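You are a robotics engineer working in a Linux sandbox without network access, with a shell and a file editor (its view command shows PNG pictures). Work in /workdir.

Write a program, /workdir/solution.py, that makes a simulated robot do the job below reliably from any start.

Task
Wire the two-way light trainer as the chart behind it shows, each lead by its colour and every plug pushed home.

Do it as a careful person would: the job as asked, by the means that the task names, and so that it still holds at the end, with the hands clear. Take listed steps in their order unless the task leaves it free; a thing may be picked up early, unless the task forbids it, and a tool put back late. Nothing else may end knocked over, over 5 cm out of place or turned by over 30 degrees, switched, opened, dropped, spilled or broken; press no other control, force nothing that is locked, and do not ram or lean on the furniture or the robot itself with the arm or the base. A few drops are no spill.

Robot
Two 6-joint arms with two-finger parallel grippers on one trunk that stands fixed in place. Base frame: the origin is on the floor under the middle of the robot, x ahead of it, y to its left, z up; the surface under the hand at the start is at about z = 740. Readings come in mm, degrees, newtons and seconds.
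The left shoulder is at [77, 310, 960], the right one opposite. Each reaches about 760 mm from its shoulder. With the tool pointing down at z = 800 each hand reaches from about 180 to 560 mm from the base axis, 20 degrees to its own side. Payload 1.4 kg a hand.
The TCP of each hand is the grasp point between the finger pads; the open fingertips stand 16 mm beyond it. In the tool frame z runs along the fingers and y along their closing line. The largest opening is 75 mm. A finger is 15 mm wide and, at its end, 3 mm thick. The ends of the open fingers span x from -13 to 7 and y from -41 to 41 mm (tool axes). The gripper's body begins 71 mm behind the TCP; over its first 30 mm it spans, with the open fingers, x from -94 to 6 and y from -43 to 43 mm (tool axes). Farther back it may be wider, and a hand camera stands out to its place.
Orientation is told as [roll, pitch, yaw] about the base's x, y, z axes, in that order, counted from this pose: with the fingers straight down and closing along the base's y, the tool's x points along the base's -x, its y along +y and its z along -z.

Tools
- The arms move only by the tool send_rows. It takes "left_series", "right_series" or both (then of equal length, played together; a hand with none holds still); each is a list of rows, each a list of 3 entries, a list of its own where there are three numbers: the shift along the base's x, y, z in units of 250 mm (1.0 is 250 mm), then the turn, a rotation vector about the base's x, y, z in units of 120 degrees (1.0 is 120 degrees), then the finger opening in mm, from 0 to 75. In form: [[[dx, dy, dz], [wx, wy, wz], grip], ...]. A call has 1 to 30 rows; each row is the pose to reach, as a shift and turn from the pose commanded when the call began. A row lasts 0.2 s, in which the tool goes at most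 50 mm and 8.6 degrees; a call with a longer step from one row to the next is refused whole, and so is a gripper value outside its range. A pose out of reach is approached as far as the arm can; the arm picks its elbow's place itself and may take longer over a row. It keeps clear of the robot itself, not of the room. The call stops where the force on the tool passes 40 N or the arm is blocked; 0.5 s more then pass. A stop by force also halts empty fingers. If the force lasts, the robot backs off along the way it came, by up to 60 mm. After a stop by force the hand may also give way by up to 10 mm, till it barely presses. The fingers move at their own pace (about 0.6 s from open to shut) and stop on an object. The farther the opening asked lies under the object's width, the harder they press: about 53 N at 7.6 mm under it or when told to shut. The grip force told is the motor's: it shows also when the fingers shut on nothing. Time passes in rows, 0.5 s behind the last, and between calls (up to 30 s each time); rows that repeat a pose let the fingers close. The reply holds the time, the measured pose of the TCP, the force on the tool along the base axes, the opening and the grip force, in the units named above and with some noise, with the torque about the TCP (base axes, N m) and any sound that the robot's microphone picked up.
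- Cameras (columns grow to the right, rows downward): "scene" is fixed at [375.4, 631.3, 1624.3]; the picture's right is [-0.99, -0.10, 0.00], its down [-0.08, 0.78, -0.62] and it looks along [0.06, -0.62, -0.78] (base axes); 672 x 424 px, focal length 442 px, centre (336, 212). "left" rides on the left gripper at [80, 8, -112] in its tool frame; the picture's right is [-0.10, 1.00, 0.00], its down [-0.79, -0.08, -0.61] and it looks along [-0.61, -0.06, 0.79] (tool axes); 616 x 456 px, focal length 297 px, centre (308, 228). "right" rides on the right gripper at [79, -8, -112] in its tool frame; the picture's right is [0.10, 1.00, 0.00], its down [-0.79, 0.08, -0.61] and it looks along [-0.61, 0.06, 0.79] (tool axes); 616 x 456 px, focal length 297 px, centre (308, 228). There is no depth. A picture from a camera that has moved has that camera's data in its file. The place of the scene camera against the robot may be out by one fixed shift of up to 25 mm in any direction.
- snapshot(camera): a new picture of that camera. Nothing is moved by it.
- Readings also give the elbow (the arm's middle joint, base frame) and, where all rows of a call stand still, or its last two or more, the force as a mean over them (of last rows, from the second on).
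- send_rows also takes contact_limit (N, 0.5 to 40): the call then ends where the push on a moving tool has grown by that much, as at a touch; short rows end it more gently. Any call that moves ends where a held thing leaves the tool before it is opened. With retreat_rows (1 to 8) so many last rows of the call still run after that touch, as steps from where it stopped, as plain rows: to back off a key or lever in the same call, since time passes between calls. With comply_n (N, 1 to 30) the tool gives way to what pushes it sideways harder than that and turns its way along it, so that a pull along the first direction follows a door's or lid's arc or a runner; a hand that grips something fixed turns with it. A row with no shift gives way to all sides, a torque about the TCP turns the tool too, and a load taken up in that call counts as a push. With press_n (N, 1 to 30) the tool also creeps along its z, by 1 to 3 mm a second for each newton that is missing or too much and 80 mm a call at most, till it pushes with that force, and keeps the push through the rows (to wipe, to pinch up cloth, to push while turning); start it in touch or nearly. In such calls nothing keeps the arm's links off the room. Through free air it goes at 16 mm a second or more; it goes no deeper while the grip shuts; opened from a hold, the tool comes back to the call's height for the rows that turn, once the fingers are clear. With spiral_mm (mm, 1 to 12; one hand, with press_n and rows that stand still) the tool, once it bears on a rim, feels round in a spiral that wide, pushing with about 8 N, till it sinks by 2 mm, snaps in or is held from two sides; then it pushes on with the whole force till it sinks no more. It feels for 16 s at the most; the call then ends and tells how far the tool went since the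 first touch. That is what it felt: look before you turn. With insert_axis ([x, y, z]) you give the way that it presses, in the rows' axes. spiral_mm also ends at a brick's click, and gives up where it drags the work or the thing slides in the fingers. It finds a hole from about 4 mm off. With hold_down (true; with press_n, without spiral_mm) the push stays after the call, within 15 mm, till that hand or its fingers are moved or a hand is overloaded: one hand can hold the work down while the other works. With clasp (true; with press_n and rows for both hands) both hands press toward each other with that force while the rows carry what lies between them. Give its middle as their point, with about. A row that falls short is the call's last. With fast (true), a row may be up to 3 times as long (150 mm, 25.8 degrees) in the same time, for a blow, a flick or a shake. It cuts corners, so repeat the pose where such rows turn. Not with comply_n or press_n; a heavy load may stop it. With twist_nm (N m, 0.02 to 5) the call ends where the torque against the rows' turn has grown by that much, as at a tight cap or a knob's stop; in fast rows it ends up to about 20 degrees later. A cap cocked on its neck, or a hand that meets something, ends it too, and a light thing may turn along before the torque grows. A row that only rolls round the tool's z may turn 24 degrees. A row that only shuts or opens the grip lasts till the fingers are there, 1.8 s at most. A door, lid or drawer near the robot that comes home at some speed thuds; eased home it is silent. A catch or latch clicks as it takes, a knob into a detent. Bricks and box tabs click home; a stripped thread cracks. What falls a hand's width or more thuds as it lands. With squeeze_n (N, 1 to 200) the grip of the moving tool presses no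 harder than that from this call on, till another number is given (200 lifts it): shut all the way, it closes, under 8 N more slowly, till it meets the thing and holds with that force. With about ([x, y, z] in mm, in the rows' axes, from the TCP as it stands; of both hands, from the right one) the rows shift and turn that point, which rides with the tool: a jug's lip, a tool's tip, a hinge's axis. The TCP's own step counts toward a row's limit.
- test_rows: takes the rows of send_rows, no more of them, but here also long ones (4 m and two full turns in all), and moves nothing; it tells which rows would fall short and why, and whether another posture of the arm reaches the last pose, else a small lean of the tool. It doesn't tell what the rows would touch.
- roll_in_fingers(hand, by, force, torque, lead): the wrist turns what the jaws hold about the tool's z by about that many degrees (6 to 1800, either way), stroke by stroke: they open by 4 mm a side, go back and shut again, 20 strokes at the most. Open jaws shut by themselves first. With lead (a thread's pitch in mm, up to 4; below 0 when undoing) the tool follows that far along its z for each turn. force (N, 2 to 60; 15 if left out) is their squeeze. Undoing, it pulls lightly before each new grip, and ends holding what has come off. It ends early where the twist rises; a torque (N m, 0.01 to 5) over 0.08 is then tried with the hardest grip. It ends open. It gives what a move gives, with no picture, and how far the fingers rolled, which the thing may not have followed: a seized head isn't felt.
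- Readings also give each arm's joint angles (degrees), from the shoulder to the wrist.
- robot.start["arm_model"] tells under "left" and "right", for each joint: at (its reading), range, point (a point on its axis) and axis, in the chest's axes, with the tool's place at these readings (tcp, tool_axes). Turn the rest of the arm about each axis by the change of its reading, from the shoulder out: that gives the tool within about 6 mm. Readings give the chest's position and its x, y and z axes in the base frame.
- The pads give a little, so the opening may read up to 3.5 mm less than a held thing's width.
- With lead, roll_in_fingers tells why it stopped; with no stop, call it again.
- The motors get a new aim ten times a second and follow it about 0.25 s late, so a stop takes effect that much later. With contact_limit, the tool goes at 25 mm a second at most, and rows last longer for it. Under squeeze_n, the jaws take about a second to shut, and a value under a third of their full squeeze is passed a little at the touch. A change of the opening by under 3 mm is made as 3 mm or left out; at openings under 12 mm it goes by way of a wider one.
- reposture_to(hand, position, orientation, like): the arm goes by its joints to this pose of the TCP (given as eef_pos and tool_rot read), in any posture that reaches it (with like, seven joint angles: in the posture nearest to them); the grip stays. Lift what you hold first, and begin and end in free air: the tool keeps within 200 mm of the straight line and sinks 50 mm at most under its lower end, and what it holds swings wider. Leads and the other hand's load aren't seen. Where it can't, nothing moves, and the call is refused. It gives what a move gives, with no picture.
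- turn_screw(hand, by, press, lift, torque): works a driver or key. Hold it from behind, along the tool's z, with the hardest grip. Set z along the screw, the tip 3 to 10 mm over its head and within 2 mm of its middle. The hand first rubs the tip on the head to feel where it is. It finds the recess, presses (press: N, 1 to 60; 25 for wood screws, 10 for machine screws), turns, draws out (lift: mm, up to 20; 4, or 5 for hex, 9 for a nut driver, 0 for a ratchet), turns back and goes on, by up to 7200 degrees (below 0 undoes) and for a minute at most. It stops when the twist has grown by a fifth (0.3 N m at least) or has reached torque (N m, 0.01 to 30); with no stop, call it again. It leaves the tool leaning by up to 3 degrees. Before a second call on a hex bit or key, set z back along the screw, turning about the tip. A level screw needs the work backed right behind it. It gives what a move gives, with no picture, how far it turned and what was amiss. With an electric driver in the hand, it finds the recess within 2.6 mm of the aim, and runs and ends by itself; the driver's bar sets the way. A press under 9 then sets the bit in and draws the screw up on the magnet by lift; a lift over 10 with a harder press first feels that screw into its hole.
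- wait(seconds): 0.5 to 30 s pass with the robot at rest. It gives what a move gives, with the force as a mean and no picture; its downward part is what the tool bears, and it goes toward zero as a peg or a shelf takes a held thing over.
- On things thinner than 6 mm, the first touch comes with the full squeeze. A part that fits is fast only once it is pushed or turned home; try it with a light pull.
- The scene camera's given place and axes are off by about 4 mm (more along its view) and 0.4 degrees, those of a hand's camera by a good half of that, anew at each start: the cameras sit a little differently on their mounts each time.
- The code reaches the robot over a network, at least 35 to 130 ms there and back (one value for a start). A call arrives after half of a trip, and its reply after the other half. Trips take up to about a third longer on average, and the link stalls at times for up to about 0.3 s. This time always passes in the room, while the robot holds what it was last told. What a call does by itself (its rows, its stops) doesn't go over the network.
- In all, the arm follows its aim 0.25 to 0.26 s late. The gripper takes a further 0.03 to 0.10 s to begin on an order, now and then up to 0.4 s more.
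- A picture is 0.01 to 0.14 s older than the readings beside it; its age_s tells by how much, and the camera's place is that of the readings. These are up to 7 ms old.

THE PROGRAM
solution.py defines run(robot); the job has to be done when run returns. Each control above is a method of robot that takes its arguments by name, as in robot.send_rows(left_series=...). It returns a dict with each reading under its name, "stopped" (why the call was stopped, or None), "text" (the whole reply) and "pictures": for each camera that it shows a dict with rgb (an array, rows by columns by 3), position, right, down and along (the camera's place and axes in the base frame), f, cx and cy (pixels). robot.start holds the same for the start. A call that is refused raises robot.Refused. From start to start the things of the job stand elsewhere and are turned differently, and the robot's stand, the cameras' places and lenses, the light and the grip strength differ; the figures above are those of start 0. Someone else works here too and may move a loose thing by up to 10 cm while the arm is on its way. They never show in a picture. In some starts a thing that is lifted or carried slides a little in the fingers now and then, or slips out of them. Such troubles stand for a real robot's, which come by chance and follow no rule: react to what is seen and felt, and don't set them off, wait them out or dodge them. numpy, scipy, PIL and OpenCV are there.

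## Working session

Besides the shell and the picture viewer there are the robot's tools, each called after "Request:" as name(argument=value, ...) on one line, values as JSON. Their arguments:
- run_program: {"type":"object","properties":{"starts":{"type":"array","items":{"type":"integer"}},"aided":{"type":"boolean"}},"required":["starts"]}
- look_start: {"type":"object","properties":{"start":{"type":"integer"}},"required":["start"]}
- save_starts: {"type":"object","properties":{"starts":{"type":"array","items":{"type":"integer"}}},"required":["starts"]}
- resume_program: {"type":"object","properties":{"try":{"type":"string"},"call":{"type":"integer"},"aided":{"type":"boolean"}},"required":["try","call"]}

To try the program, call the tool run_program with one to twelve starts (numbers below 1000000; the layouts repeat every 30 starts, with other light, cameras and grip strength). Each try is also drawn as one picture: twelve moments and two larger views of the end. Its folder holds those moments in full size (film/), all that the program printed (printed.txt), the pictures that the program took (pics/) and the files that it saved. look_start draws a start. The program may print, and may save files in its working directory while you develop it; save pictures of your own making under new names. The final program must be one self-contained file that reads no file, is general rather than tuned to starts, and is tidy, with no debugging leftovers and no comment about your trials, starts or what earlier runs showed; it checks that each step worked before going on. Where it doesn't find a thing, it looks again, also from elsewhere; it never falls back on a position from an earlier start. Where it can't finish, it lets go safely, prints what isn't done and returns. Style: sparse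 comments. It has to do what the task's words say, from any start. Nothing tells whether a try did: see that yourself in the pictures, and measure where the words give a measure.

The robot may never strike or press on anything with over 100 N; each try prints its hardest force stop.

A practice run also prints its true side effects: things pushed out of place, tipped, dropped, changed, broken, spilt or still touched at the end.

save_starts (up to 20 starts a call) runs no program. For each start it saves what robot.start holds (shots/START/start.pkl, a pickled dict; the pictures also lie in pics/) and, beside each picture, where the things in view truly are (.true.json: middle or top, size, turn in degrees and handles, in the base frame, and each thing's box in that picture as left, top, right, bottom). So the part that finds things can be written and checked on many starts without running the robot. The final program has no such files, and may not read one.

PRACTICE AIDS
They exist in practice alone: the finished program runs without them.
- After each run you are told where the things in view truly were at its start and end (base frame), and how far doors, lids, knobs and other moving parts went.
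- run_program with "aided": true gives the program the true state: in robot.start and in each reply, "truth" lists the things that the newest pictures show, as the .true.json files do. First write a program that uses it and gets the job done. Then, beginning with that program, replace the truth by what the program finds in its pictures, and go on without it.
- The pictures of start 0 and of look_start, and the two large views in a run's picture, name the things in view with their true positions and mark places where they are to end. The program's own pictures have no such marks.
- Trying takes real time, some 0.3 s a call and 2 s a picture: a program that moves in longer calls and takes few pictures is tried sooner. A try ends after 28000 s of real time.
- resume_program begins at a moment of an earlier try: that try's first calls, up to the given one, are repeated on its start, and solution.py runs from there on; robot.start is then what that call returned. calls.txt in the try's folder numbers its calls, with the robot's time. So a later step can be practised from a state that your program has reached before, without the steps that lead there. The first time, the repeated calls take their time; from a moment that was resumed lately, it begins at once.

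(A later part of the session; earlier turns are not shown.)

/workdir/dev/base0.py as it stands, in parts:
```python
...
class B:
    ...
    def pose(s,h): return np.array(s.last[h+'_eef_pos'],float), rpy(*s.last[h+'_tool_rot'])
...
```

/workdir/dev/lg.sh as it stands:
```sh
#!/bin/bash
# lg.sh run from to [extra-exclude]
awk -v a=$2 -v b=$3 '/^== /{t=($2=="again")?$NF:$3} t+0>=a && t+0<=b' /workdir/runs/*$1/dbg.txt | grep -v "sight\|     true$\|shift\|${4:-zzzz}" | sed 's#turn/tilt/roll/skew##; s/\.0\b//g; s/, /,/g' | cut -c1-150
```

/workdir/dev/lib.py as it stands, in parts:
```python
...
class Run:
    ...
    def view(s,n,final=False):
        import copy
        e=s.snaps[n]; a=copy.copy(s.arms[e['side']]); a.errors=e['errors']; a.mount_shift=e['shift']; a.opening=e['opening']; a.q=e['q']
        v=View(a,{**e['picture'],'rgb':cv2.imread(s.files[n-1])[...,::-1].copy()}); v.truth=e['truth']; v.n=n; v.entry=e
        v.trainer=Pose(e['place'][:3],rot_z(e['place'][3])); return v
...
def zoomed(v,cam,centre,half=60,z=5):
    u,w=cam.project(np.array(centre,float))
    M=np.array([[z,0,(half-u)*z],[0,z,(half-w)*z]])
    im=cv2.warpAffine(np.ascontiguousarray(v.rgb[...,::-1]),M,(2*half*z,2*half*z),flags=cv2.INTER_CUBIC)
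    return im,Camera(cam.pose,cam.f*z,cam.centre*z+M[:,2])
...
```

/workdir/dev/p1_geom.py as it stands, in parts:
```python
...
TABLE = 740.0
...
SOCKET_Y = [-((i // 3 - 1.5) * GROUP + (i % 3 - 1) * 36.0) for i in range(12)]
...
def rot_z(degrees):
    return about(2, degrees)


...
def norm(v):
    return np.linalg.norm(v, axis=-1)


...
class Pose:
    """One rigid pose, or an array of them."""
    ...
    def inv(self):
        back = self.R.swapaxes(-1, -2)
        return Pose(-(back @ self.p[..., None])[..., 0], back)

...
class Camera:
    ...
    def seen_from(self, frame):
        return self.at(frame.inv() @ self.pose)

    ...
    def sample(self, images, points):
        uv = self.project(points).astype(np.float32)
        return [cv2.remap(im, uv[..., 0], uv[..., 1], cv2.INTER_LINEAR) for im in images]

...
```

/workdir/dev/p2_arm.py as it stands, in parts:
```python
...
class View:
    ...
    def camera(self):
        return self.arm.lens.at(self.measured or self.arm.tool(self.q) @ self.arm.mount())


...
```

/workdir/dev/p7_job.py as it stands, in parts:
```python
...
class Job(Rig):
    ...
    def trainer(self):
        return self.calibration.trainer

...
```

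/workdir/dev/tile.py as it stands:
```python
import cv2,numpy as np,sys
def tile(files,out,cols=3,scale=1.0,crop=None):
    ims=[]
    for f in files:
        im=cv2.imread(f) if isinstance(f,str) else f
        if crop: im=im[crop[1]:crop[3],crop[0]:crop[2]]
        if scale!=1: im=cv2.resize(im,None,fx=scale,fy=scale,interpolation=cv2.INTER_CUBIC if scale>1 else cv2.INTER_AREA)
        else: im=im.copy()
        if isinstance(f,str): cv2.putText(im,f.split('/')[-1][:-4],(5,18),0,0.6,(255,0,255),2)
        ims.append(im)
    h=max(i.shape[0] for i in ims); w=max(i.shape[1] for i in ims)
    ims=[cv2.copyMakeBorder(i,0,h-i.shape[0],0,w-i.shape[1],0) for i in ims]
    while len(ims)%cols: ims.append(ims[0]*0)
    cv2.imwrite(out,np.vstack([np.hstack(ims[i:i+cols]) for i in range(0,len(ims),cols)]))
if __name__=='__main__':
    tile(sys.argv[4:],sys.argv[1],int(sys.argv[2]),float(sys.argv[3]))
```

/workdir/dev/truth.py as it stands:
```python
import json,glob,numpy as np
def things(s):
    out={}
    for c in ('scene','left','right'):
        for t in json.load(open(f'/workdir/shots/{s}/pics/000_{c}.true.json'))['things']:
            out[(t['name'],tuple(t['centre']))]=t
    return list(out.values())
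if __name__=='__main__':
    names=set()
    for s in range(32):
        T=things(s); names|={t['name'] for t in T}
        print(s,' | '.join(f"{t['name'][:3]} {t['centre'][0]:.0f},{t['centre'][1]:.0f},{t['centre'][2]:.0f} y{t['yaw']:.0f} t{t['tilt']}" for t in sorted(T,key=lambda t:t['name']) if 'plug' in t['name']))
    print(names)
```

View /workdir/runs/015_start9/film.png

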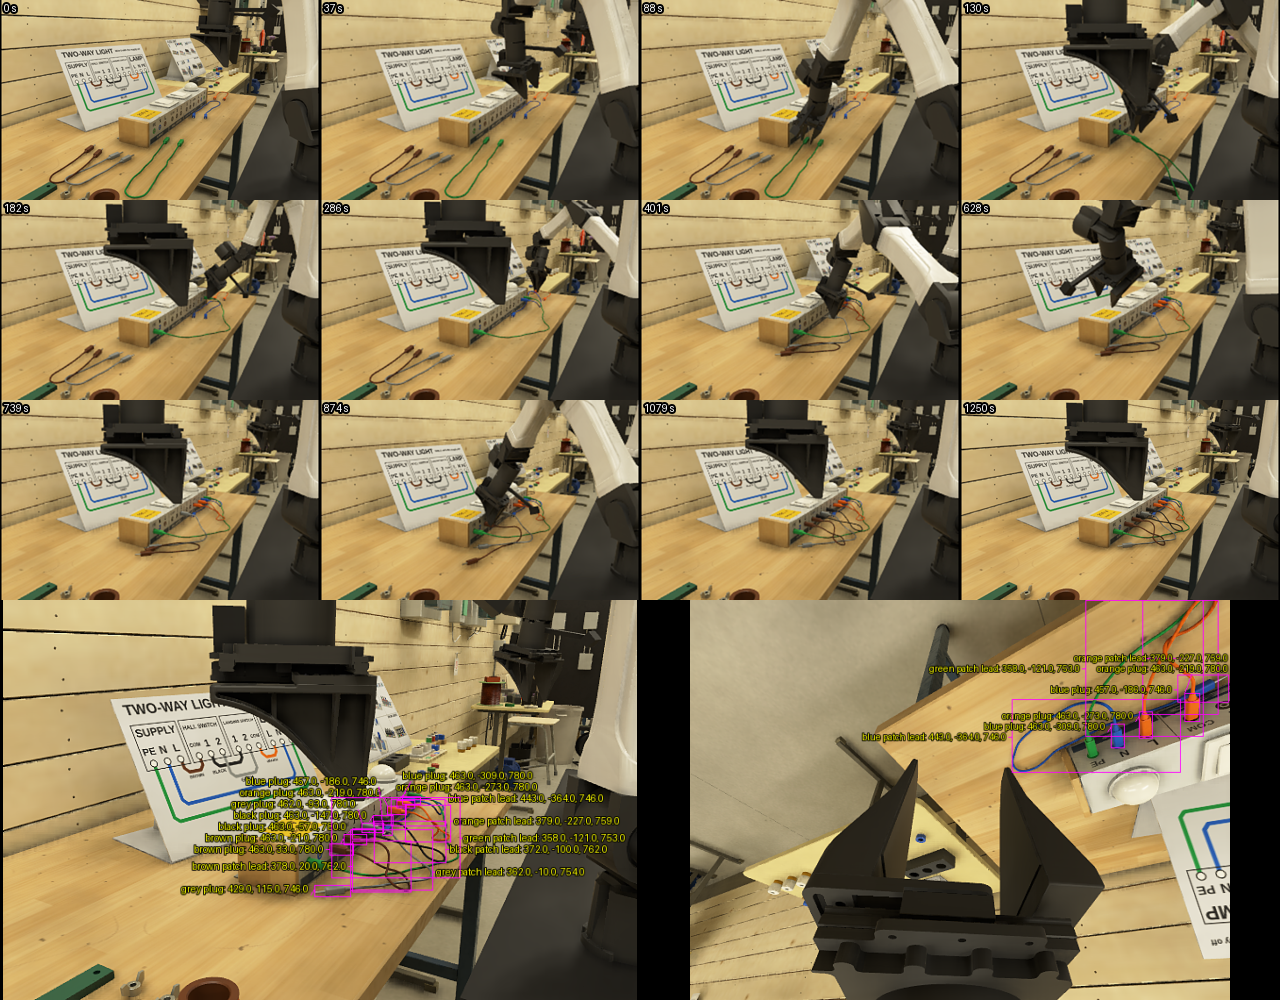

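```bash
cd /workdir/dev; ./lg.sh 015_start5 0 1300 "push\|scan\|before\|eased\|touch\|hold\|grip\|lifted" | head -170
```

```text
calibrated left [483.3,-22.5,780,-0.3] [0,-0.3,-0.1,-3.4,-0.4,2,0.1,0.2,-0.1,0.1,-0.1]
calibrated right [475.7,-31.7,779.8,-1.4] [-1.1,-0.1,0.3,-0.1,1.4,0.4,0.1,0.1,0,0,-0]
== green 51.2 []
 plan green 0 left 0 [-81.5,174] -86.4  0 25 0 0 True
     true [-47,186,-86] [-92,183,-86]
     true [-47,186,-86] [-92,183,-86]
  seen [-14.8,-1.4,0.2] []
   met [5.1,0.4,0.3] F [-1.6,0.7,-2.5]
   tried [15.3,0.2,1.1] F [-9.5,-0.3,-2.2]
  !! 81.5 None snap
== green 89.2 [0]
 plan green 11 left 30.8 [-35.9,173.4] -86.9  0 25 16 0 False
     true [-46,185,-86]
     true [-46,185,-86]
  rest 1 [-92,-126,-34] 0 clutter 0
== green 119.1 [0]
 plan green 11 right 0 [-92.6,-123.6] -0.1  0 25 0 0 True
     true [-97,-114,-43]
 plan green 11 right 0 [-93.6,-122.4] -45.2  0 25 0 0 True
     true [-97,-114,-43]
     true [-97,-114,-43]
  rest 1.5 [-56,-108,-34] 0 clutter 0
== green 155.5 [0]
 plan green 11 right 0 [-59.9,-107.8] 0.1  0 25 0 0 True
     true [-72,-108,-41]
 plan green 11 right 0 [-68.3,-118.8] -42.2  0 25 0 0 True
     true [-72,-108,-41]
     true [-72,-108,-41]
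  seen [-14.9,2,-0.5] [([-39.8,11.7,0],-143,89)]
   met [5.2,-0.4,0] F [-1.6,-0.4,-1.2]
   tried [18.9,-0.3,0.1] F [-7.7,-1.4,-2.7]
  !! 185.5 None snap
== blue 191.2 [0,11]
 plan blue 10 right 2.9 [-88,-188.9] 71  0 25 0 0 True
     true [-88,-176,72] [-44,-190,72]
     true [-88,-176,72] [-44,-190,72]
  seen [-14.5,-1.3,0.1] [([-38.9,9.5,-0],1,90)]
   met [4.8,-1,0.3] F [-1.8,-0.6,-1.5]
   tried [15.6,-2.1,0.7] F [-10.5,-0.8,0.3]
  !! 223.6 None snap
     true [-44,-189,59]
== blue 231.6 [0,10,11]
 plan blue 1 right 31.5 [-44.4,-197.8] 61.3  0 34 -24 -10 True
     true [-44,-189,59]
     true [-44,-189,59]
     true [-44,-189,59]
  SETBACK the fingers stand on something
== blue 245.8 [0,10,11]
 plan blue 1 right 42.4 [-45,-200.1] 57.1  0 34 -16 -30 True
     true [-44,-189,59]
     true [-44,-189,59]
  seen [-16.2,-7.7,-7] [([-44.1,3.8,-10.3],1,87)]
   met [-0.1,-7.5,-7.4] F [-2.7,-0.5,0.2]
   tried [3.5,-9.7,-7.8] F [-13.5,-5.6,1.1]
  seen [-16.1,-0.5,-4.3] [([-42.2,8.9,-8.3],1,88)]
   met [2.8,-2.3,3.1] F [-4.4,-3.9,0.2]
   tried [11.8,-4.7,2.8] F [-13.6,-5.9,1.8]
== again 1 left -46 7.3 32 309.7
  !! 334.4 stopped in row 3 (left hand): the force on the tool passed its limit at 40 N (the readings None
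  !! lag [-0.1,-1.2,-1.1,3.5,-0.5,-0.2] q [24.1,14.5,130.9,-8.3,108,14.7] F [0.3,-0.5,0.2]
== black 339.4 [0,1,10,11]
 plan black 6 right 3.7 [52.2,-337] 105.4  0 25 0 -10 True
     true [55,-322,106] [99,-309,106]
     true [55,-322,106] [99,-309,106]
     true [55,-322,106] [99,-309,106]
  seen [-14.5,1.8,-1.8] [([-42.2,12.9,-3.4],1,90)]
   met [5.5,-1.2,0.4] F [-0.4,0.4,-1.8]
   tried [15.4,-2,0.6] F [-10.8,0.1,-0.8]
     true [-60,-188,-41]
== again 6 left -46 13.6 32 400.6
== black 431.7 [0,1,6,10,11]
 plan black 4 right 17.6 [-56.7,-198] -43.2  0 34 8 0 True
     true [-60,-188,-41]
     true [-60,-188,-41]
  SETBACK the plug is not where it was
== again 6 left -46 12.1 32 444.6
== black 475.4 [0,1,6,10,11]
 plan black 4 right 0.2 [-198.8,-390.1] -86.6  0 25 0 0 True
     true [-60,-188,-41]
     true [-60,-188,-41]
 plan black 4 right 23.1 [-58.4,-197.5] -45.5  0 34 0 20 True
     true [-60,-188,-41]
     true [-60,-188,-41]
  SETBACK the fingers stand on something
== again 6 left -46 9.7 32 497.8
== black 528.3 [0,1,6,10,11]
 plan black 4 left 27.5 [-63.9,-195.5] -42.9  0 34 -16 10 True
     true [-60,-188,-43]
     true [-60,-188,-43]
  SETBACK the plug is not where it was
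== again 6 left -46 6.5 32 536.8
== black 562.9 [0,1,6,10,11]
     true [-60,-188,-43]
 plan black 4 right 40.6 [-57.1,-197.3] -43.5  0 34 16 10 True
     true [-60,-188,-43]
     true [-60,-188,-43]
     true [-60,-188,-43]
  SETBACK the plug has left the fingers
== again 6 left -46 5.6 32 587
== black 617.8 [0,1,6,10,11]
 plan black 4 left 38.5 [-69.7,-190] -48.6  0 34 -8 -10 True
     true [-63,-193,-46]
     true [-63,-193,-46]
  SETBACK a pose is out of reach
== again 6 left -46 4 32 626.8
  SETBACK the plug has not gone in
== black 655.1 [0,1,6,10,11]
 plan black 4 right 51.4 [-64.1,-202.6] -44.3  0 25 16 -20 True
     true [-63,-193,-46]
     true [-63,-193,-46]
  SETBACK the plug has left the fingers
== again 6 left -46 4 32 673
== grey 703.7 [0,1,6,10,11]
 plan grey 5 left 0 [-110.3,246.4] -90.7  0 25 0 0 True
     true [-148,91,-138] [-156,103,-129]
     true [-148,91,-138] [-156,103,-129]
     true [-148,91,-138] [-156,103,-129]
     true [-148,91,-138] [-156,103,-129]
     true [-148,91,-138] [-156,103,-129]
     true [-148,91,-138] [-156,103,-129]
     true [-148,91,-138] [-156,103,-129]
  SETBACK no plug within reach was found
== orange 726.3 [0,1,6,10,11]
 plan orange 9 right 9 [3.4,-334.5] 116.9  0 25 0 -20 True
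     true [-42,-330,120] [-25,-295,130]
 plan orange 9 right 12.3 [-47.5,-342.2] 118.9  0 25 0 -30 True
     true [-42,-330,120] [-25,-295,130]
     true [-42,-330,120] [-25,-295,130]
  seen [-17.7,-0.3,-1.5] [([-42.1,12.1,-2.6],1,89)]
   met [-1.2,6.7,-1.1] F [-3.1,0.4,0.5]
   tried [3.6,6.6,0.7] F [-11.2,-0.2,0.3]
  seen [-12.9,1.6,0.8] [([-37.1,14.3,-1.6],1,90)]
   met [0.2,6.1,-1.2] F [-4.8,-0.2,1.4]
   tried [3.7,5.6,0.6] F [-12.4,1.6,0.7]
  seen [-14.4,-0.3,-1] [([-38.1,12.2,-2.6],1,90)]
   met [1.1,6.8,0.1] F [-3.8,1.7,1]
   tried [3.4,6.7,1.2] F [-13.4,0.7,1.2]
  setback with plug: the pin does not find the socket
  rest 3.4 [-92,-126,-34] 80 clutter 1.5
  SETBACK the pin does not find the socket
== orange 801.4 [0,1,6,10,11]
 plan orange 9 right 0 [-91.5,-128.3] 79.5  0 25 0 0 True
     true [-87,-120,40] [-49,-254,-6]
 plan orange 9 right 0 [-84.4,-129.3] 38  0 25 0 0 True
     true [-87,-120,40] [-49,-254,-6]
     true [-87,-120,40] [-49,-254,-6]
  seen [-14.2,0.3,-1.2] [([-41.1,12.2,-1.6],1,89)]
   met [2.1,4.8,1.8] F [-2.8,0.7,-0.6]
   tried [5.8,4.9,3.3] F [-12.7,0.7,0.6]
  seen [-12.7,0.7,2] [([-39.1,12.2,1.4],1,89)]
   met [3.6,4.7,1.5] F [-3.9,1.8,-0.2]
   tried [6,4.1,2.3] F [-12.3,0.6,1.1]
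  seen [-14.3,-0.6,-0.1] [([-40.1,11.2,-0.6],1,89)]
   met [2.5,5.9,1.6] F [-4.3,0.3,0.6]
   tried [5.8,5.4,3.2] F [-14.3,0.7,3.8]
  setback with plug: the pin does not find the socket
  rest 3.7 [-56,-90,-34] 0 clutter 0.699999988079071
  SETBACK the pin does not find the socket
== orange 868.3 [0,1,6,10,11]
 plan orange 8 right 0 [-60.5,-91.3] -0  0 25 0 0 True
     true [-65,-80,1] [-82,-210,-37]
     true [-65,-80,1] [-82,-210,-37]
  seen [-15.4,-1,-2.3] [([-44.3,10.2,-1.5],1,86)]
   met [4.7,0.7,2] F [-4.2,-0.6,-0.2]
   tried [7.6,-0,2.6] F [-14.5,-1.2,2.1]
  seen [-13.5,-0.7,-0.5] [([-43.4,11.2,-0.6],1,88)]
   met [7.2,-1.7,0.6] F [-1.4,-0,-2.8]
   tried [17.4,-2.5,0.4] F [-9,0.9,-1.2]
     true [-81,-207,-42]
== again 8 right -46 14.9 32 921.8
```

```bash
cd /workdir/dev; ./lg.sh 015_start5 245 500 "scan\|before\|touch\|plan\|true" | head -90; grep -i "plug" ../runs/015_start5/printed.txt | head -5 | cut -c1-300
```

```text
== blue 245.8 [0,10,11]
  grip 11.3 [1.2,-0.9,0.7]
  lifted 44 11.3 stray 0
   hold [0.7,0.6,-2.5] 76
   hold [-4,-0.5,2.2] 93
  seen [-16.2,-7.7,-7] [([-44.1,3.8,-10.3],1,87)]
   met [-0.1,-7.5,-7.4] F [-2.7,-0.5,0.2]
   tried [3.5,-9.7,-7.8] F [-13.5,-5.6,1.1]
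   hold [-0.8,-0.2,1.5] 100
  seen [-16.1,-0.5,-4.3] [([-42.2,8.9,-8.3],1,88)]
   met [2.8,-2.3,3.1] F [-4.4,-3.9,0.2]
   tried [11.8,-4.7,2.8] F [-13.6,-5.9,1.8]
   push 17 [15.7,-5.8,2.5] F [-17.7,-4.3,5.1] False
   push 22 [18.5,-7,3.1] F [-23.7,-5.4,4] False
   push 27 [21.2,-8.3,3.5] F [-24.5,-2,6.5] False
   push 32 [23,-9.5,2.8] F [-33.2,-7.3,6.7] False
   eased [7.3,0.8,2.3] F [-2.5,-4.3,-1.2]
== again 1 left -46 7.3 32 309.7
   push 17 [10.6,1.2,0.9] F [-21.7,-1.1,7.6] False
   push 22 [11.6,0.7,1.4] F [-27.7,-0.4,8.5] False
   push 27 [13.3,0.6,1.3] F [-33.7,-0.3,10.1] False
  !! 334.4 stopped in row 3 (left hand): the force on the tool passed its limit at 40 N (the readings None
   push 32 [7.1,1.5,-1] F [0.2,1.1,-2.3] False
   eased [6.3,-0.4,-0] F [-2.1,-0.8,1.7]
  !! lag [-0.1,-1.2,-1.1,3.5,-0.5,-0.2] q [24.1,14.5,130.9,-8.3,108,14.7] F [0.3,-0.5,0.2]
== black 339.4 [0,1,10,11]
  grip 11 [-1,-0.1,1]
  lifted 53 11 stray 0
   hold [2.6,0.5,-0.4] 75
   hold [0.2,0,0.2] 84
  seen [-14.5,1.8,-1.8] [([-42.2,12.9,-3.4],1,90)]
   met [5.5,-1.2,0.4] F [-0.4,0.4,-1.8]
   tried [15.4,-2,0.6] F [-10.8,0.1,-0.8]
   push 17 [18.7,-2.5,1] F [-14.4,-0.7,4.1] False
   push 22 [20.4,-3.1,1.2] F [-19.8,-1,1.4] False
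   push 27 [22.2,-3.6,1.7] F [-25.4,-1.6,1.6] False
   push 28.5 [23.1,-3.6,1.8] F [-25,2.1,2.7] False
   eased [13.6,0.6,-0.4] F [0.3,0.7,0.2]
== again 6 left -46 13.6 32 400.6
   push 17 [18.2,1.1,-2.9] F [-17.1,-1.1,0.2] False
   push 22 [19.5,1.3,-3.3] F [-22.7,0.1,2.1] False
   push 27 [20.7,1.8,-2.5] F [-26.6,-1.4,1.2] False
   push 32 [22.3,2,-2.9] F [-33.3,1.1,2.8] False
   eased [12.1,-1.1,-4] F [1.6,-0.9,0.6]
== black 431.7 [0,1,6,10,11]
  SETBACK the plug is not where it was
== again 6 left -46 12.1 32 444.6
   push 17 [16.1,1.3,-1.9] F [-18.5,-0.2,1.9] False
   push 22 [17.5,1.5,-1.8] F [-22.9,-0.6,1.5] False
   push 27 [18.7,1.8,-1.7] F [-28.9,0.1,3.7] False
   push 32 [20,1.8,-1.4] F [-33.1,-1.7,3.6] False
   eased [9.7,-0.9,-2.7] F [2.6,-1.1,0.7]
== black 475.4 [0,1,6,10,11]
  SETBACK the fingers stand on something
== again 6 left -46 9.7 32 497.8
   push 17 [14,1.6,-1.3] F [-20.1,1.9,2.9] False
   push 22 [15.2,1.7,-1.1] F [-25.1,-0.3,3.6] False
   push 27 [16.9,2,-1.2] F [-29.4,1,4.9] False
   push 32 [18.4,2.3,-0.8] F [-32.7,-1.9,5.6] False
   eased [6.5,-0.5,-2.1] F [1.9,-0.2,-0.5]
    if not self.attempt(self.plug_in, colour):
  File "solution.py", line 1355, in plug_in
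```

```bash
cd /workdir/dev; cat > a1.py <<'E'
from lib import *
import collections
for name in ('5','7','25','27','9','14','3','17'):
    r=Run('015_start'+name)
    c=collections.Counter()
    for t,e in r.log:
        if t=='move' and e['text']:
            import re
            m=re.findall(r'(?i)(heard[^\n]*|sound[^\n]*)',e['text'])
            c[(tuple(x[:60] for x in m),e['by'][0],e['by'][1])]+=1
    print(name,dict(c))
E
python3 a1.py
```

```text
5 {(('heard: snap',), 'plug_in', 'press'): 4, ((), 'press_again', 'press'): 1, (('heard: snap',), 'press_again', 'press'): 4}
7 {(('heard: snap',), 'plug_in', 'press'): 11, (('heard: thud',), 'park', 'move'): 1, (('heard: snap',), 'press_again', 'press'): 1}
25 {(('heard: snap',), 'plug_in', 'press'): 9, ((), 'pick', 'move'): 2, (('heard: snap',), 'press_again', 'press'): 1}
27 {(('heard: snap',), 'press_again', 'press'): 1, (('heard: snap',), 'plug_in', 'press'): 8, (('heard: snap',), 'plug_in', 'insert'): 1, ((), 'pick', 'move'): 4, ((), 'pick', 'set_down'): 1}
9 {(('heard: snap',), 'plug_in', 'press'): 8, (('heard: snap',), 'press_again', 'press'): 2}
14 {(('heard: snap',), 'plug_in', 'press'): 9, ((), 'plug_in', 'press'): 1, (('heard: snap',), 'press_again', 'press'): 2}
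3 {(('heard: snap',), 'plug_in', 'press'): 7, (('heard: snap',), 'press_again', 'press'): 3}
17 {(('heard: snap',), 'plug_in', 'press'): 7, ((), 'plug_in', 'insert'): 1, ((), 'attempt', 'recover'): 2, ((), 'travel', 'move'): 2}
```

```bash
cd /workdir/dev; cat > a2.py <<'E'
from lib import *
r=Run('015_start5')
for n,e in r.snaps.items():
    if e['by'] in('press_again','insert') and e['clock']<680:
        T=Pose(e['place'][:3],rot_z(e['place'][3]))
        print(n,e['by'],e['side'],e['clock'],[(t['name'][:5],np.round(T.inv()(np.array(t['centre'],float)),0).tolist(),round(t['yaw']+90-e['place'][3]),t['tilt']) for t in e['truth'] if 'plug' in t['name'] and t['centre'][2]>765])
E
python3 a2.py | cut -c1-260; cat ../runs/015_start5/printed.txt | tail -3 | cut -c1-200
```

```text
20 insert left 72.8 []
33 insert right 176.8 [('green', [-41.0, -214.0, -0.0], 217, 89), ('green', [-18.0, 236.0, -1.0], 1, 90)]
37 insert right 212.1 [('blue ', [-39.0, -179.0, -0.0], 1, 90), ('green', [-7.0, -213.0, -1.0], 50, 91), ('green', [-17.0, 236.0, -1.0], 1, 90)]
45 insert right 274.1 [('blue ', [-7.0, -178.0, -1.0], -1, 90), ('blue ', [-44.0, 193.0, -10.0], 1, 87)]
46 insert right 280.0 [('blue ', [-7.0, -176.0, -1.0], -1, 90), ('blue ', [-32.0, 196.0, -12.0], 2, 87)]
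47 insert right 284.3 [('blue ', [-7.0, -176.0, -1.0], -1, 90), ('blue ', [-42.0, 198.0, -8.0], 1, 88)]
48 press_again left 319.9 [('blue ', [-7.0, -176.0, -1.0], -1, 90), ('blue ', [-18.0, 200.0, -1.0], 1, 90)]
49 press_again left 324.0 [('blue ', [-7.0, -176.0, -1.0], -1, 90), ('blue ', [-20.0, 201.0, -1.0], 1, 91)]
54 insert right 375.1 [('black', [-42.0, -14.0, -3.0], 1, 90), ('blue ', [-7.0, -176.0, -1.0], -1, 90), ('blue ', [-20.0, 201.0, -1.0], 1, 90)]
56 press_again left 409.6 [('black', [-14.0, -15.0, -1.0], 2, 89), ('blue ', [-7.0, -176.0, -1.0], -1, 90), ('blue ', [-20.0, 201.0, -1.0], 1, 90), ('green', [-7.0, -213.0, -1.0], 2, 90), ('green', [-18.0, 237.0, -1.0], 1, 90)]
57 press_again left 413.7 [('black', [-14.0, -15.0, -1.0], 2, 89), ('blue ', [-7.0, -176.0, -1.0], -1, 90), ('blue ', [-20.0, 201.0, -1.0], 1, 90), ('green', [-7.0, -213.0, -1.0], 2, 90), ('green', [-18.0, 237.0, -1.0], 1, 90)]
60 press_again left 453.1 [('black', [-13.0, -15.0, -1.0], 2, 89), ('blue ', [-7.0, -176.0, -1.0], -1, 90), ('blue ', [-20.0, 201.0, -1.0], 1, 90), ('green', [-7.0, -213.0, -1.0], 3, 90), ('green', [-18.0, 237.0, -1.0], 1, 90)]
61 press_again left 457.2 [('black', [-13.0, -15.0, -1.0], 1, 89), ('blue ', [-7.0, -176.0, -1.0], -1, 90), ('blue ', [-20.0, 201.0, -1.0], 1, 90), ('green', [-7.0, -213.0, -1.0], 3, 90), ('green', [-18.0, 237.0, -1.0], 1, 90)]
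66 press_again left 506.2 [('black', [-14.0, -15.0, -1.0], 1, 89), ('blue ', [-7.0, -177.0, -1.0], -1, 90), ('blue ', [-20.0, 201.0, -1.0], 1, 90), ('green', [-7.0, -213.0, -1.0], 12, 91), ('green', [-18.0, 237.0, -1.0], 1, 90)]
67 press_again left 510.3 [('black', [-14.0, -15.0, -1.0], 1, 89), ('blue ', [-7.0, -177.0, -1.0], -1, 90), ('blue ', [-20.0, 201.0, -1.0], 1, 90), ('green', [-7.0, -213.0, -1.0], 12, 91), ('green', [-18.0, 237.0, -1.0], 1, 90)]
70 press_again left 540.6 [('black', [-15.0, -15.0, -1.0], 1, 90), ('blue ', [-7.0, -177.0, -1.0], -1, 91), ('blue ', [-20.0, 201.0, -1.0], 1, 90), ('green', [-7.0, -213.0, -1.0], 9, 91), ('green', [-18.0, 237.0, -1.0], 1, 90)]
71 press_again left 544.8 [('black', [-15.0, -15.0, -1.0], 2, 90), ('blue ', [-7.0, -177.0, -1.0], -1, 91), ('blue ', [-20.0, 201.0, -1.0], 1, 90), ('green', [-7.0, -213.0, -1.0], 8, 91), ('green', [-18.0, 237.0, -1.0], 1, 90)]
76 press_again left 595.4 [('black', [-15.0, -15.0, -2.0], 1, 90), ('blue ', [-7.0, -177.0, -2.0], -1, 91), ('blue ', [-20.0, 201.0, -2.0], 1, 90), ('green', [-7.0, -213.0, -2.0], 6, 90), ('green', [-18.0, 237.0, -2.0], 1, 90)]
77 press_again left 599.6 [('black', [-15.0, -15.0, -2.0], 2, 90), ('blue ', [-7.0, -177.0, -2.0], -1, 91), ('blue ', [-20.0, 201.0, -2.0], 1, 90), ('green', [-7.0, -213.0, -2.0], 5, 90), ('green', [-18.0, 237.0, -2.0], 1, 90)]
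80 press_again left 631.4 [('black', [-15.0, -15.0, -2.0], 1, 91), ('blue ', [-7.0, -177.0, -2.0], -1, 91), ('blue ', [-20.0, 201.0, -2.0], 1, 90), ('green', [-7.0, -213.0, -2.0], 4, 90), ('green', [-18.0, 237.0, -2.0], 1, 90)]
81 press_again left 635.6 [('black', [-15.0, -15.0, -2.0], 2, 91), ('blue ', [-7.0, -177.0, -2.0], -1, 91), ('blue ', [-20.0, 201.0, -2.0], 1, 90), ('green', [-7.0, -213.0, -2.0], 4, 90), ('green', [-18.0, 237.0, -2.0], 1, 90)]
                               ^^^^^^^^^^^^^^^^^^
TimeoutError
Not done: blue to socket 2, black to socket 5, grey to socket 6, grey to socket 8
```

```bash
cd /workdir/dev; cat > a3.py <<'E'
from lib import *
r=Run('015_start5')
ims=[]
for n in (48,49,56,57,80,81):
    v=r.view(n); e=v.entry
    s=1 if n<50 else 6
    cam=v.camera.seen_from(v.trainer)
    im,c=zoomed(v,cam,[-10,SOCKET_Y[s],0],half=70,z=3)
    ims.append(im[::-1,::-1].copy())
tile(ims,'t.png',3,1.0)
for n,e in r.snaps.items():
    if e['by'] in('press_again',) :
        print(n,e['clock'],[(t['name'][:5],t['centre']) for t in e['truth'] if 'plug' in t['name'] and t['centre'][2]>765])
E
python3 a3.py | cut -c1-260;./lg.sh 015_start5 650 1300 "scan\|before\|touch\|plan\|true" | grep -A8 again | head -70
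```

```text
48 319.9 [('blue ', [463.0, -208.0, 780.0]), ('blue ', [461.0, 169.0, 780.0])]
49 324.0 [('blue ', [463.0, -208.0, 780.0]), ('blue ', [460.0, 169.0, 780.0])]
56 409.6 [('black', [460.0, -47.0, 780.0]), ('blue ', [463.0, -208.0, 780.0]), ('blue ', [460.0, 169.0, 780.0]), ('green', [462.0, -245.0, 780.0]), ('green', [463.0, 205.0, 780.0])]
57 413.7 [('black', [460.0, -47.0, 780.0]), ('blue ', [463.0, -208.0, 780.0]), ('blue ', [460.0, 169.0, 780.0]), ('green', [462.0, -245.0, 780.0]), ('green', [463.0, 205.0, 780.0])]
60 453.1 [('black', [461.0, -47.0, 780.0]), ('blue ', [463.0, -208.0, 780.0]), ('blue ', [460.0, 169.0, 780.0]), ('green', [462.0, -245.0, 780.0]), ('green', [463.0, 205.0, 780.0])]
61 457.2 [('black', [461.0, -47.0, 780.0]), ('blue ', [463.0, -208.0, 780.0]), ('blue ', [460.0, 169.0, 780.0]), ('green', [462.0, -245.0, 780.0]), ('green', [463.0, 205.0, 780.0])]
66 506.2 [('black', [460.0, -47.0, 780.0]), ('blue ', [463.0, -209.0, 780.0]), ('blue ', [460.0, 169.0, 780.0]), ('green', [462.0, -245.0, 780.0]), ('green', [463.0, 205.0, 780.0])]
67 510.3 [('black', [460.0, -47.0, 780.0]), ('blue ', [463.0, -209.0, 780.0]), ('blue ', [460.0, 169.0, 780.0]), ('green', [462.0, -245.0, 780.0]), ('green', [463.0, 205.0, 780.0])]
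70 540.6 [('black', [459.0, -47.0, 780.0]), ('blue ', [463.0, -209.0, 780.0]), ('blue ', [460.0, 169.0, 780.0]), ('green', [462.0, -245.0, 780.0]), ('green', [463.0, 205.0, 780.0])]
71 544.8 [('black', [459.0, -47.0, 780.0]), ('blue ', [463.0, -209.0, 780.0]), ('blue ', [460.0, 169.0, 780.0]), ('green', [462.0, -245.0, 780.0]), ('green', [463.0, 205.0, 780.0])]
76 595.4 [('black', [459.0, -47.0, 780.0]), ('blue ', [463.0, -209.0, 780.0]), ('blue ', [460.0, 169.0, 780.0]), ('green', [462.0, -245.0, 780.0]), ('green', [463.0, 205.0, 780.0])]
77 599.6 [('black', [459.0, -47.0, 780.0]), ('blue ', [463.0, -209.0, 780.0]), ('blue ', [460.0, 169.0, 780.0]), ('green', [462.0, -245.0, 780.0]), ('green', [463.0, 205.0, 780.0])]
80 631.4 [('black', [459.0, -47.0, 780.0]), ('blue ', [463.0, -209.0, 780.0]), ('blue ', [460.0, 169.0, 780.0]), ('green', [462.0, -245.0, 780.0]), ('green', [463.0, 205.0, 780.0])]
81 635.6 [('black', [459.0, -47.0, 780.0]), ('blue ', [463.0, -209.0, 780.0]), ('blue ', [460.0, 169.0, 780.0]), ('green', [462.0, -245.0, 780.0]), ('green', [463.0, 205.0, 780.0])]
84 681.5 [('black', [459.0, -47.0, 780.0]), ('blue ', [463.0, -209.0, 780.0]), ('blue ', [460.0, 169.0, 780.0]), ('green', [462.0, -245.0, 780.0]), ('green', [463.0, 205.0, 780.0])]
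85 685.5 [('black', [459.0, -47.0, 780.0]), ('blue ', [463.0, -209.0, 780.0]), ('blue ', [460.0, 169.0, 780.0]), ('green', [462.0, -245.0, 780.0]), ('green', [463.0, 205.0, 780.0])]
120 926.0 [('black', [459.0, -47.0, 780.0]), ('orang', [458.0, -119.0, 780.0]), ('blue ', [463.0, -209.0, 780.0]), ('blue ', [460.0, 169.0, 780.0])]
121 930.1 [('black', [459.0, -47.0, 780.0]), ('orang', [458.0, -119.0, 780.0]), ('blue ', [463.0, -209.0, 780.0]), ('blue ', [460.0, 169.0, 780.0])]
136 1051.5 [('black', [459.0, -47.0, 780.0]), ('orang', [463.0, -119.0, 780.0]), ('orang', [457.0, -173.0, 780.0]), ('blue ', [463.0, -209.0, 780.0]), ('blue ', [460.0, 169.0, 780.0])]
137 1055.8 [('black', [459.0, -47.0, 780.0]), ('orang', [463.0, -119.0, 780.0]), ('orang', [457.0, -173.0, 780.0]), ('blue ', [463.0, -209.0, 780.0]), ('blue ', [460.0, 169.0, 780.0])]
143 1123.5 [('brown', [460.0, 133.0, 780.0]), ('black', [459.0, -47.0, 780.0]), ('orang', [463.0, -119.0, 780.0]), ('orang', [463.0, -173.0, 780.0]), ('blue ', [463.0, -209.0, 780.0]), ('blue ', [460.0, 169.0, 780.0]), ('green', [462.0, -245.0, 780.0])]
144 1127.8 [('brown', [460.0, 133.0, 780.0]), ('black', [459.0, -47.0, 780.0]), ('orang', [463.0, -119.0, 780.0]), ('orang', [463.0, -173.0, 780.0]), ('blue ', [463.0, -209.0, 780.0]), ('blue ', [460.0, 169.0, 780.0]), ('green', [462.0, -245.0, 780.0])]
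155 1205.3 [('brown', [463.0, 79.0, 780.0]), ('black', [459.0, -47.0, 780.0]), ('orang', [463.0, -119.0, 780.0]), ('orang', [463.0, -173.0, 780.0]), ('blue ', [463.0, -209.0, 780.0]), ('blue ', [460.0, 169.0, 780.0]), ('green', [462.0, -245.0, 780.0])]
156 1209.6 [('brown', [463.0, 79.0, 780.0]), ('black', [459.0, -47.0, 780.0]), ('orang', [463.0, -119.0, 780.0]), ('orang', [463.0, -173.0, 780.0]), ('blue ', [463.0, -209.0, 780.0]), ('blue ', [460.0, 169.0, 780.0]), ('green', [462.0, -245.0, 780.0])]
== again 6 left -46 4 32 673
   push 17 [11.1,1.5,1.1] F [-20.6,1.6,4.5] False
   push 22 [13,1.7,1.4] F [-24.5,-0,3.5] False
   push 27 [14.3,2.1,1.7] F [-26.9,-1.2,3.6] False
   push 32 [15.8,2.2,1.7] F [-35.1,0.6,7.6] False
   eased [3.7,-0.5,0.1] F [2.5,-0.4,-0.4]
== grey 703.7 [0,1,6,10,11]
  SETBACK no plug within reach was found
== orange 726.3 [0,1,6,10,11]
--
== again 8 right -46 14.9 32 921.8
  !! 933.6 None snap
   push 17 [22.6,-2.7,0] F [-15.4,-0.9,0.5] True
   eased [18.1,0.7,-1.5] F [5,1.1,-0.2]
== orange 939.7 [0,1,6,8,10,11]
  grip 10.8 [2.6,1,0.8]
  lifted 124 10.8 stray 1.9
   hold [-4.7,-1.5,4.5] 108
   hold [0.2,-0.1,0.1] 110
--
== again 9 right -45.3 14.3 32 1048.9
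  !! 1059.3 None snap
   push 17 [22.5,-2,-0.3] F [-14.8,-1.3,1.7] True
   eased [18.3,1,-1.7] F [7.2,1.2,-0]
== brown 1065.4 [0,1,6,8,9,10,11]
  grip 11 [0.7,-0,0.6]
  lifted 140 11 stray 0
   hold [0.4,0.1,-0.1] 84
   hold [0,0,-0.2] 75
--
== again 2 left -46 13.8 32 1119.5
   push 17 [17,0.5,1.3] F [-20,0.2,5.5] False
  !! 1134.1 None snap
   push 22 [19.4,0.6,1.8] F [-23.6,-0.8,5.1] True
   eased [14.4,-0.5,0.1] F [1.8,-0.1,0.2]
== brown 1140.1 [0,1,2,6,8,9,10,11]
  grip 11 [1.4,-0.3,0.1]
  lifted 147 11 stray 0
   hold [0.5,0.1,-0.1] 89
--
== again 6 left -46 3.7 32 1197.1
  !! 1212.9 None snap
   push 17 [12,1.5,-0.2] F [-20.6,-0.6,3.9] True
   eased [7.6,1.2,-0.8] F [-2.7,0.3,1.5]
== black 1218.6 [0,1,2,3,6,8,9,10,11]
  grip 10.8 [0.3,0.5,-0.2]
  lifted 160 10.8 stray 41.4
  setback with plug: another cord is between the fingers
  rest 8.4 [-92,-126,-34] -0 clutter 0.6000000238418579
```

View /workdir/dev/t.png

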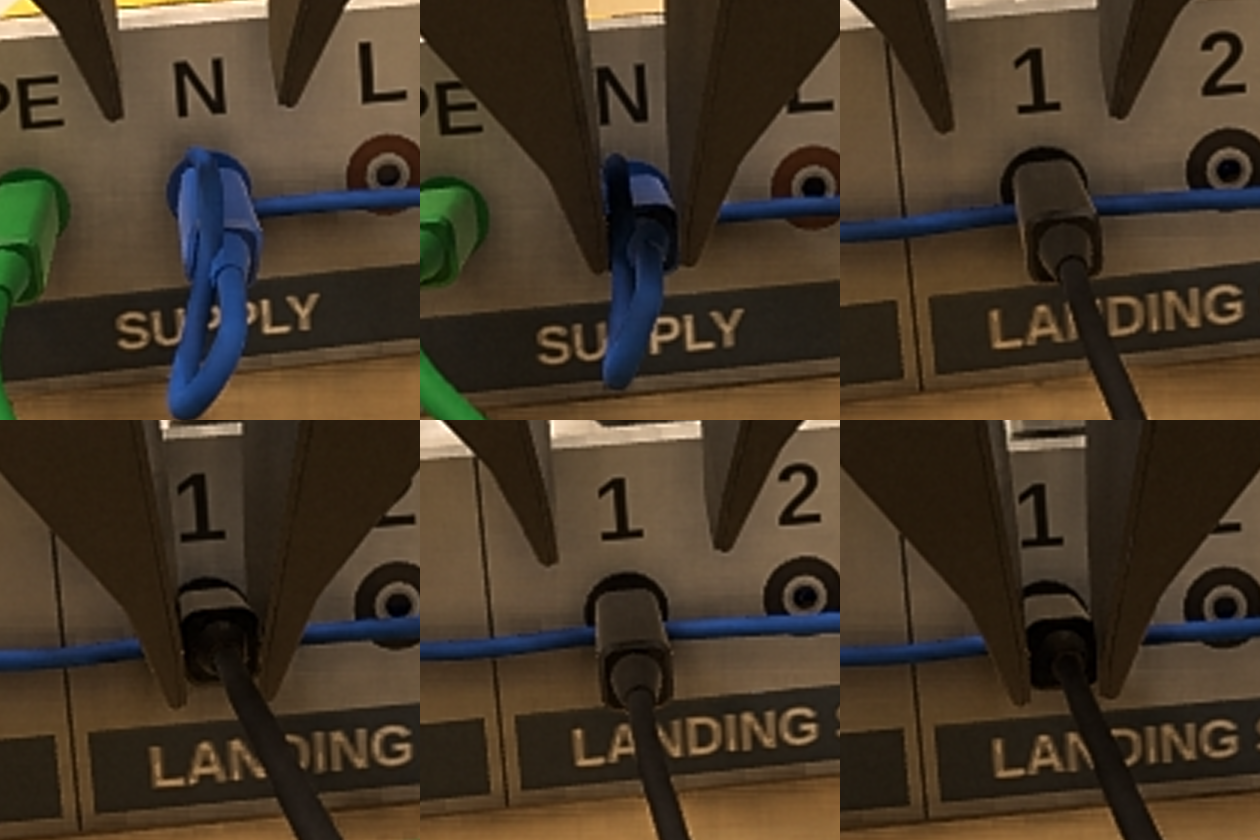

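```bash
cd /workdir/dev; cat t_map.py | head -40; cat tile.py; cat > a4.py <<'E'
from lib import *
def mosaic(r,ns,k=1.2):
    xs=np.arange(200,-260,-1/k); ys=np.arange(620,-620,-1/k)
    Y,X=np.meshgrid(ys,xs)
    out=np.zeros(X.shape+(3,),np.uint8); best=np.zeros(X.shape)
    for n in ns:
        v=r.view(n); P=v.trainer(np.stack([X,Y,0*X-38],-1).reshape(-1,3)).reshape(X.shape+(3,))
        cam=v.camera
        im,fr=cam.sample([v.rgb,v.free],P)
        w=(fr>0.99)*(cam.pose.p[2]-TABLE)/norm(P-cam.pose.p)**2
        m=w>best; out[m]=im[m][:,::-1]; best[m]=w[m]
    for x in range(-200,201,100): cv2.line(out,(0,int((200-x)*k)),(12,int((200-x)*k)),(255,0,255),2)
    for y in range(-600,601,100): cv2.line(out,(int((620-y)*k),out.shape[0]-12),(int((620-y)*k),out.shape[0]),(255,0,255),2)
    return out
if __name__=='__main__':
    ims=[]
    for name in sys.argv[1:]:
        r=Run('015_start'+name)
        ns=[n for n,e in r.snaps.items() if e['by']=='inspect'][:6]
        ims.append(mosaic(r,ns,1.0))
    cv2.imwrite('t.png',np.vstack(ims))
E
python3 a4.py 7 9 25
```

```text
exec(open('lib.py').read())
from truth import things
TR=pickle.load(open('trainers2.pkl','rb'))
COL=dict(green=(0,170,0),blue=(255,60,0),brown=(20,60,120),black=(0,0,0),grey=(150,150,150),orange=(0,130,255))
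ims=[]
for s in range(30):
    T=Pose(TR[s][0],rot_z(TR[s][1])).inv(); k=0.3
    im=np.full((190,360,3),255,np.uint8)
    P=lambda p:(int(180-p[1]*k),int(110-p[0]*k))
    cv2.rectangle(im,P((0,271)),P((102,-271)),(200,200,200),-1); cv2.line(im,P((-188,600)),P((-188,-600)),(0,0,200),1)
    for y in (310,-310): cv2.circle(im,P(T(np.array([77,y,0.]))),4,(255,0,255),-1)
    for t in things(s):
        c=t['name'].split()[0]
        if 'plug' in t['name']:
            p=np.array(t['centre'],float); d=rot_z(t['yaw']+90)[:,0]
            cv2.line(im,P(T(p+20*d)),P(T(p-25*d)),COL[c],3); cv2.line(im,P(T(p)),P(T(p-(250 if c in('green','blue') else 150)*d)),COL[c],1)
        elif 'patch lead' in t['name']: cv2.circle(im,P(T(np.array(t['centre'],float))),3,COL[c],1)
    cv2.putText(im,f'{s} yaw{TR[s][1]:.0f}',(3,14),0,0.5,(0,0,0),1); cv2.rectangle(im,(0,0),(359,189),(0,0,0),1); ims.append(im)
tile(ims,'t.png',5,1)
import cv2,numpy as np,sys
def tile(files,out,cols=3,scale=1.0,crop=None):
    ims=[]
    for f in files:
        im=cv2.imread(f) if isinstance(f,str) else f
        if crop: im=im[crop[1]:crop[3],crop[0]:crop[2]]
        if scale!=1: im=cv2.resize(im,None,fx=scale,fy=scale,interpolation=cv2.INTER_CUBIC if scale>1 else cv2.INTER_AREA)
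        else: im=im.copy()
        if isinstance(f,str): cv2.putText(im,f.split('/')[-1][:-4],(5,18),0,0.6,(255,0,255),2)
        ims.append(im)
    h=max(i.shape[0] for i in ims); w=max(i.shape[1] for i in ims)
    ims=[cv2.copyMakeBorder(i,0,h-i.shape[0],0,w-i.shape[1],0) for i in ims]
    while len(ims)%cols: ims.append(ims[0]*0)
    cv2.imwrite(out,np.vstack([np.hstack(ims[i:i+cols]) for i in range(0,len(ims),cols)]))
if __name__=='__main__':
    tile(sys.argv[4:],sys.argv[1],int(sys.argv[2]),float(sys.argv[3]))
```

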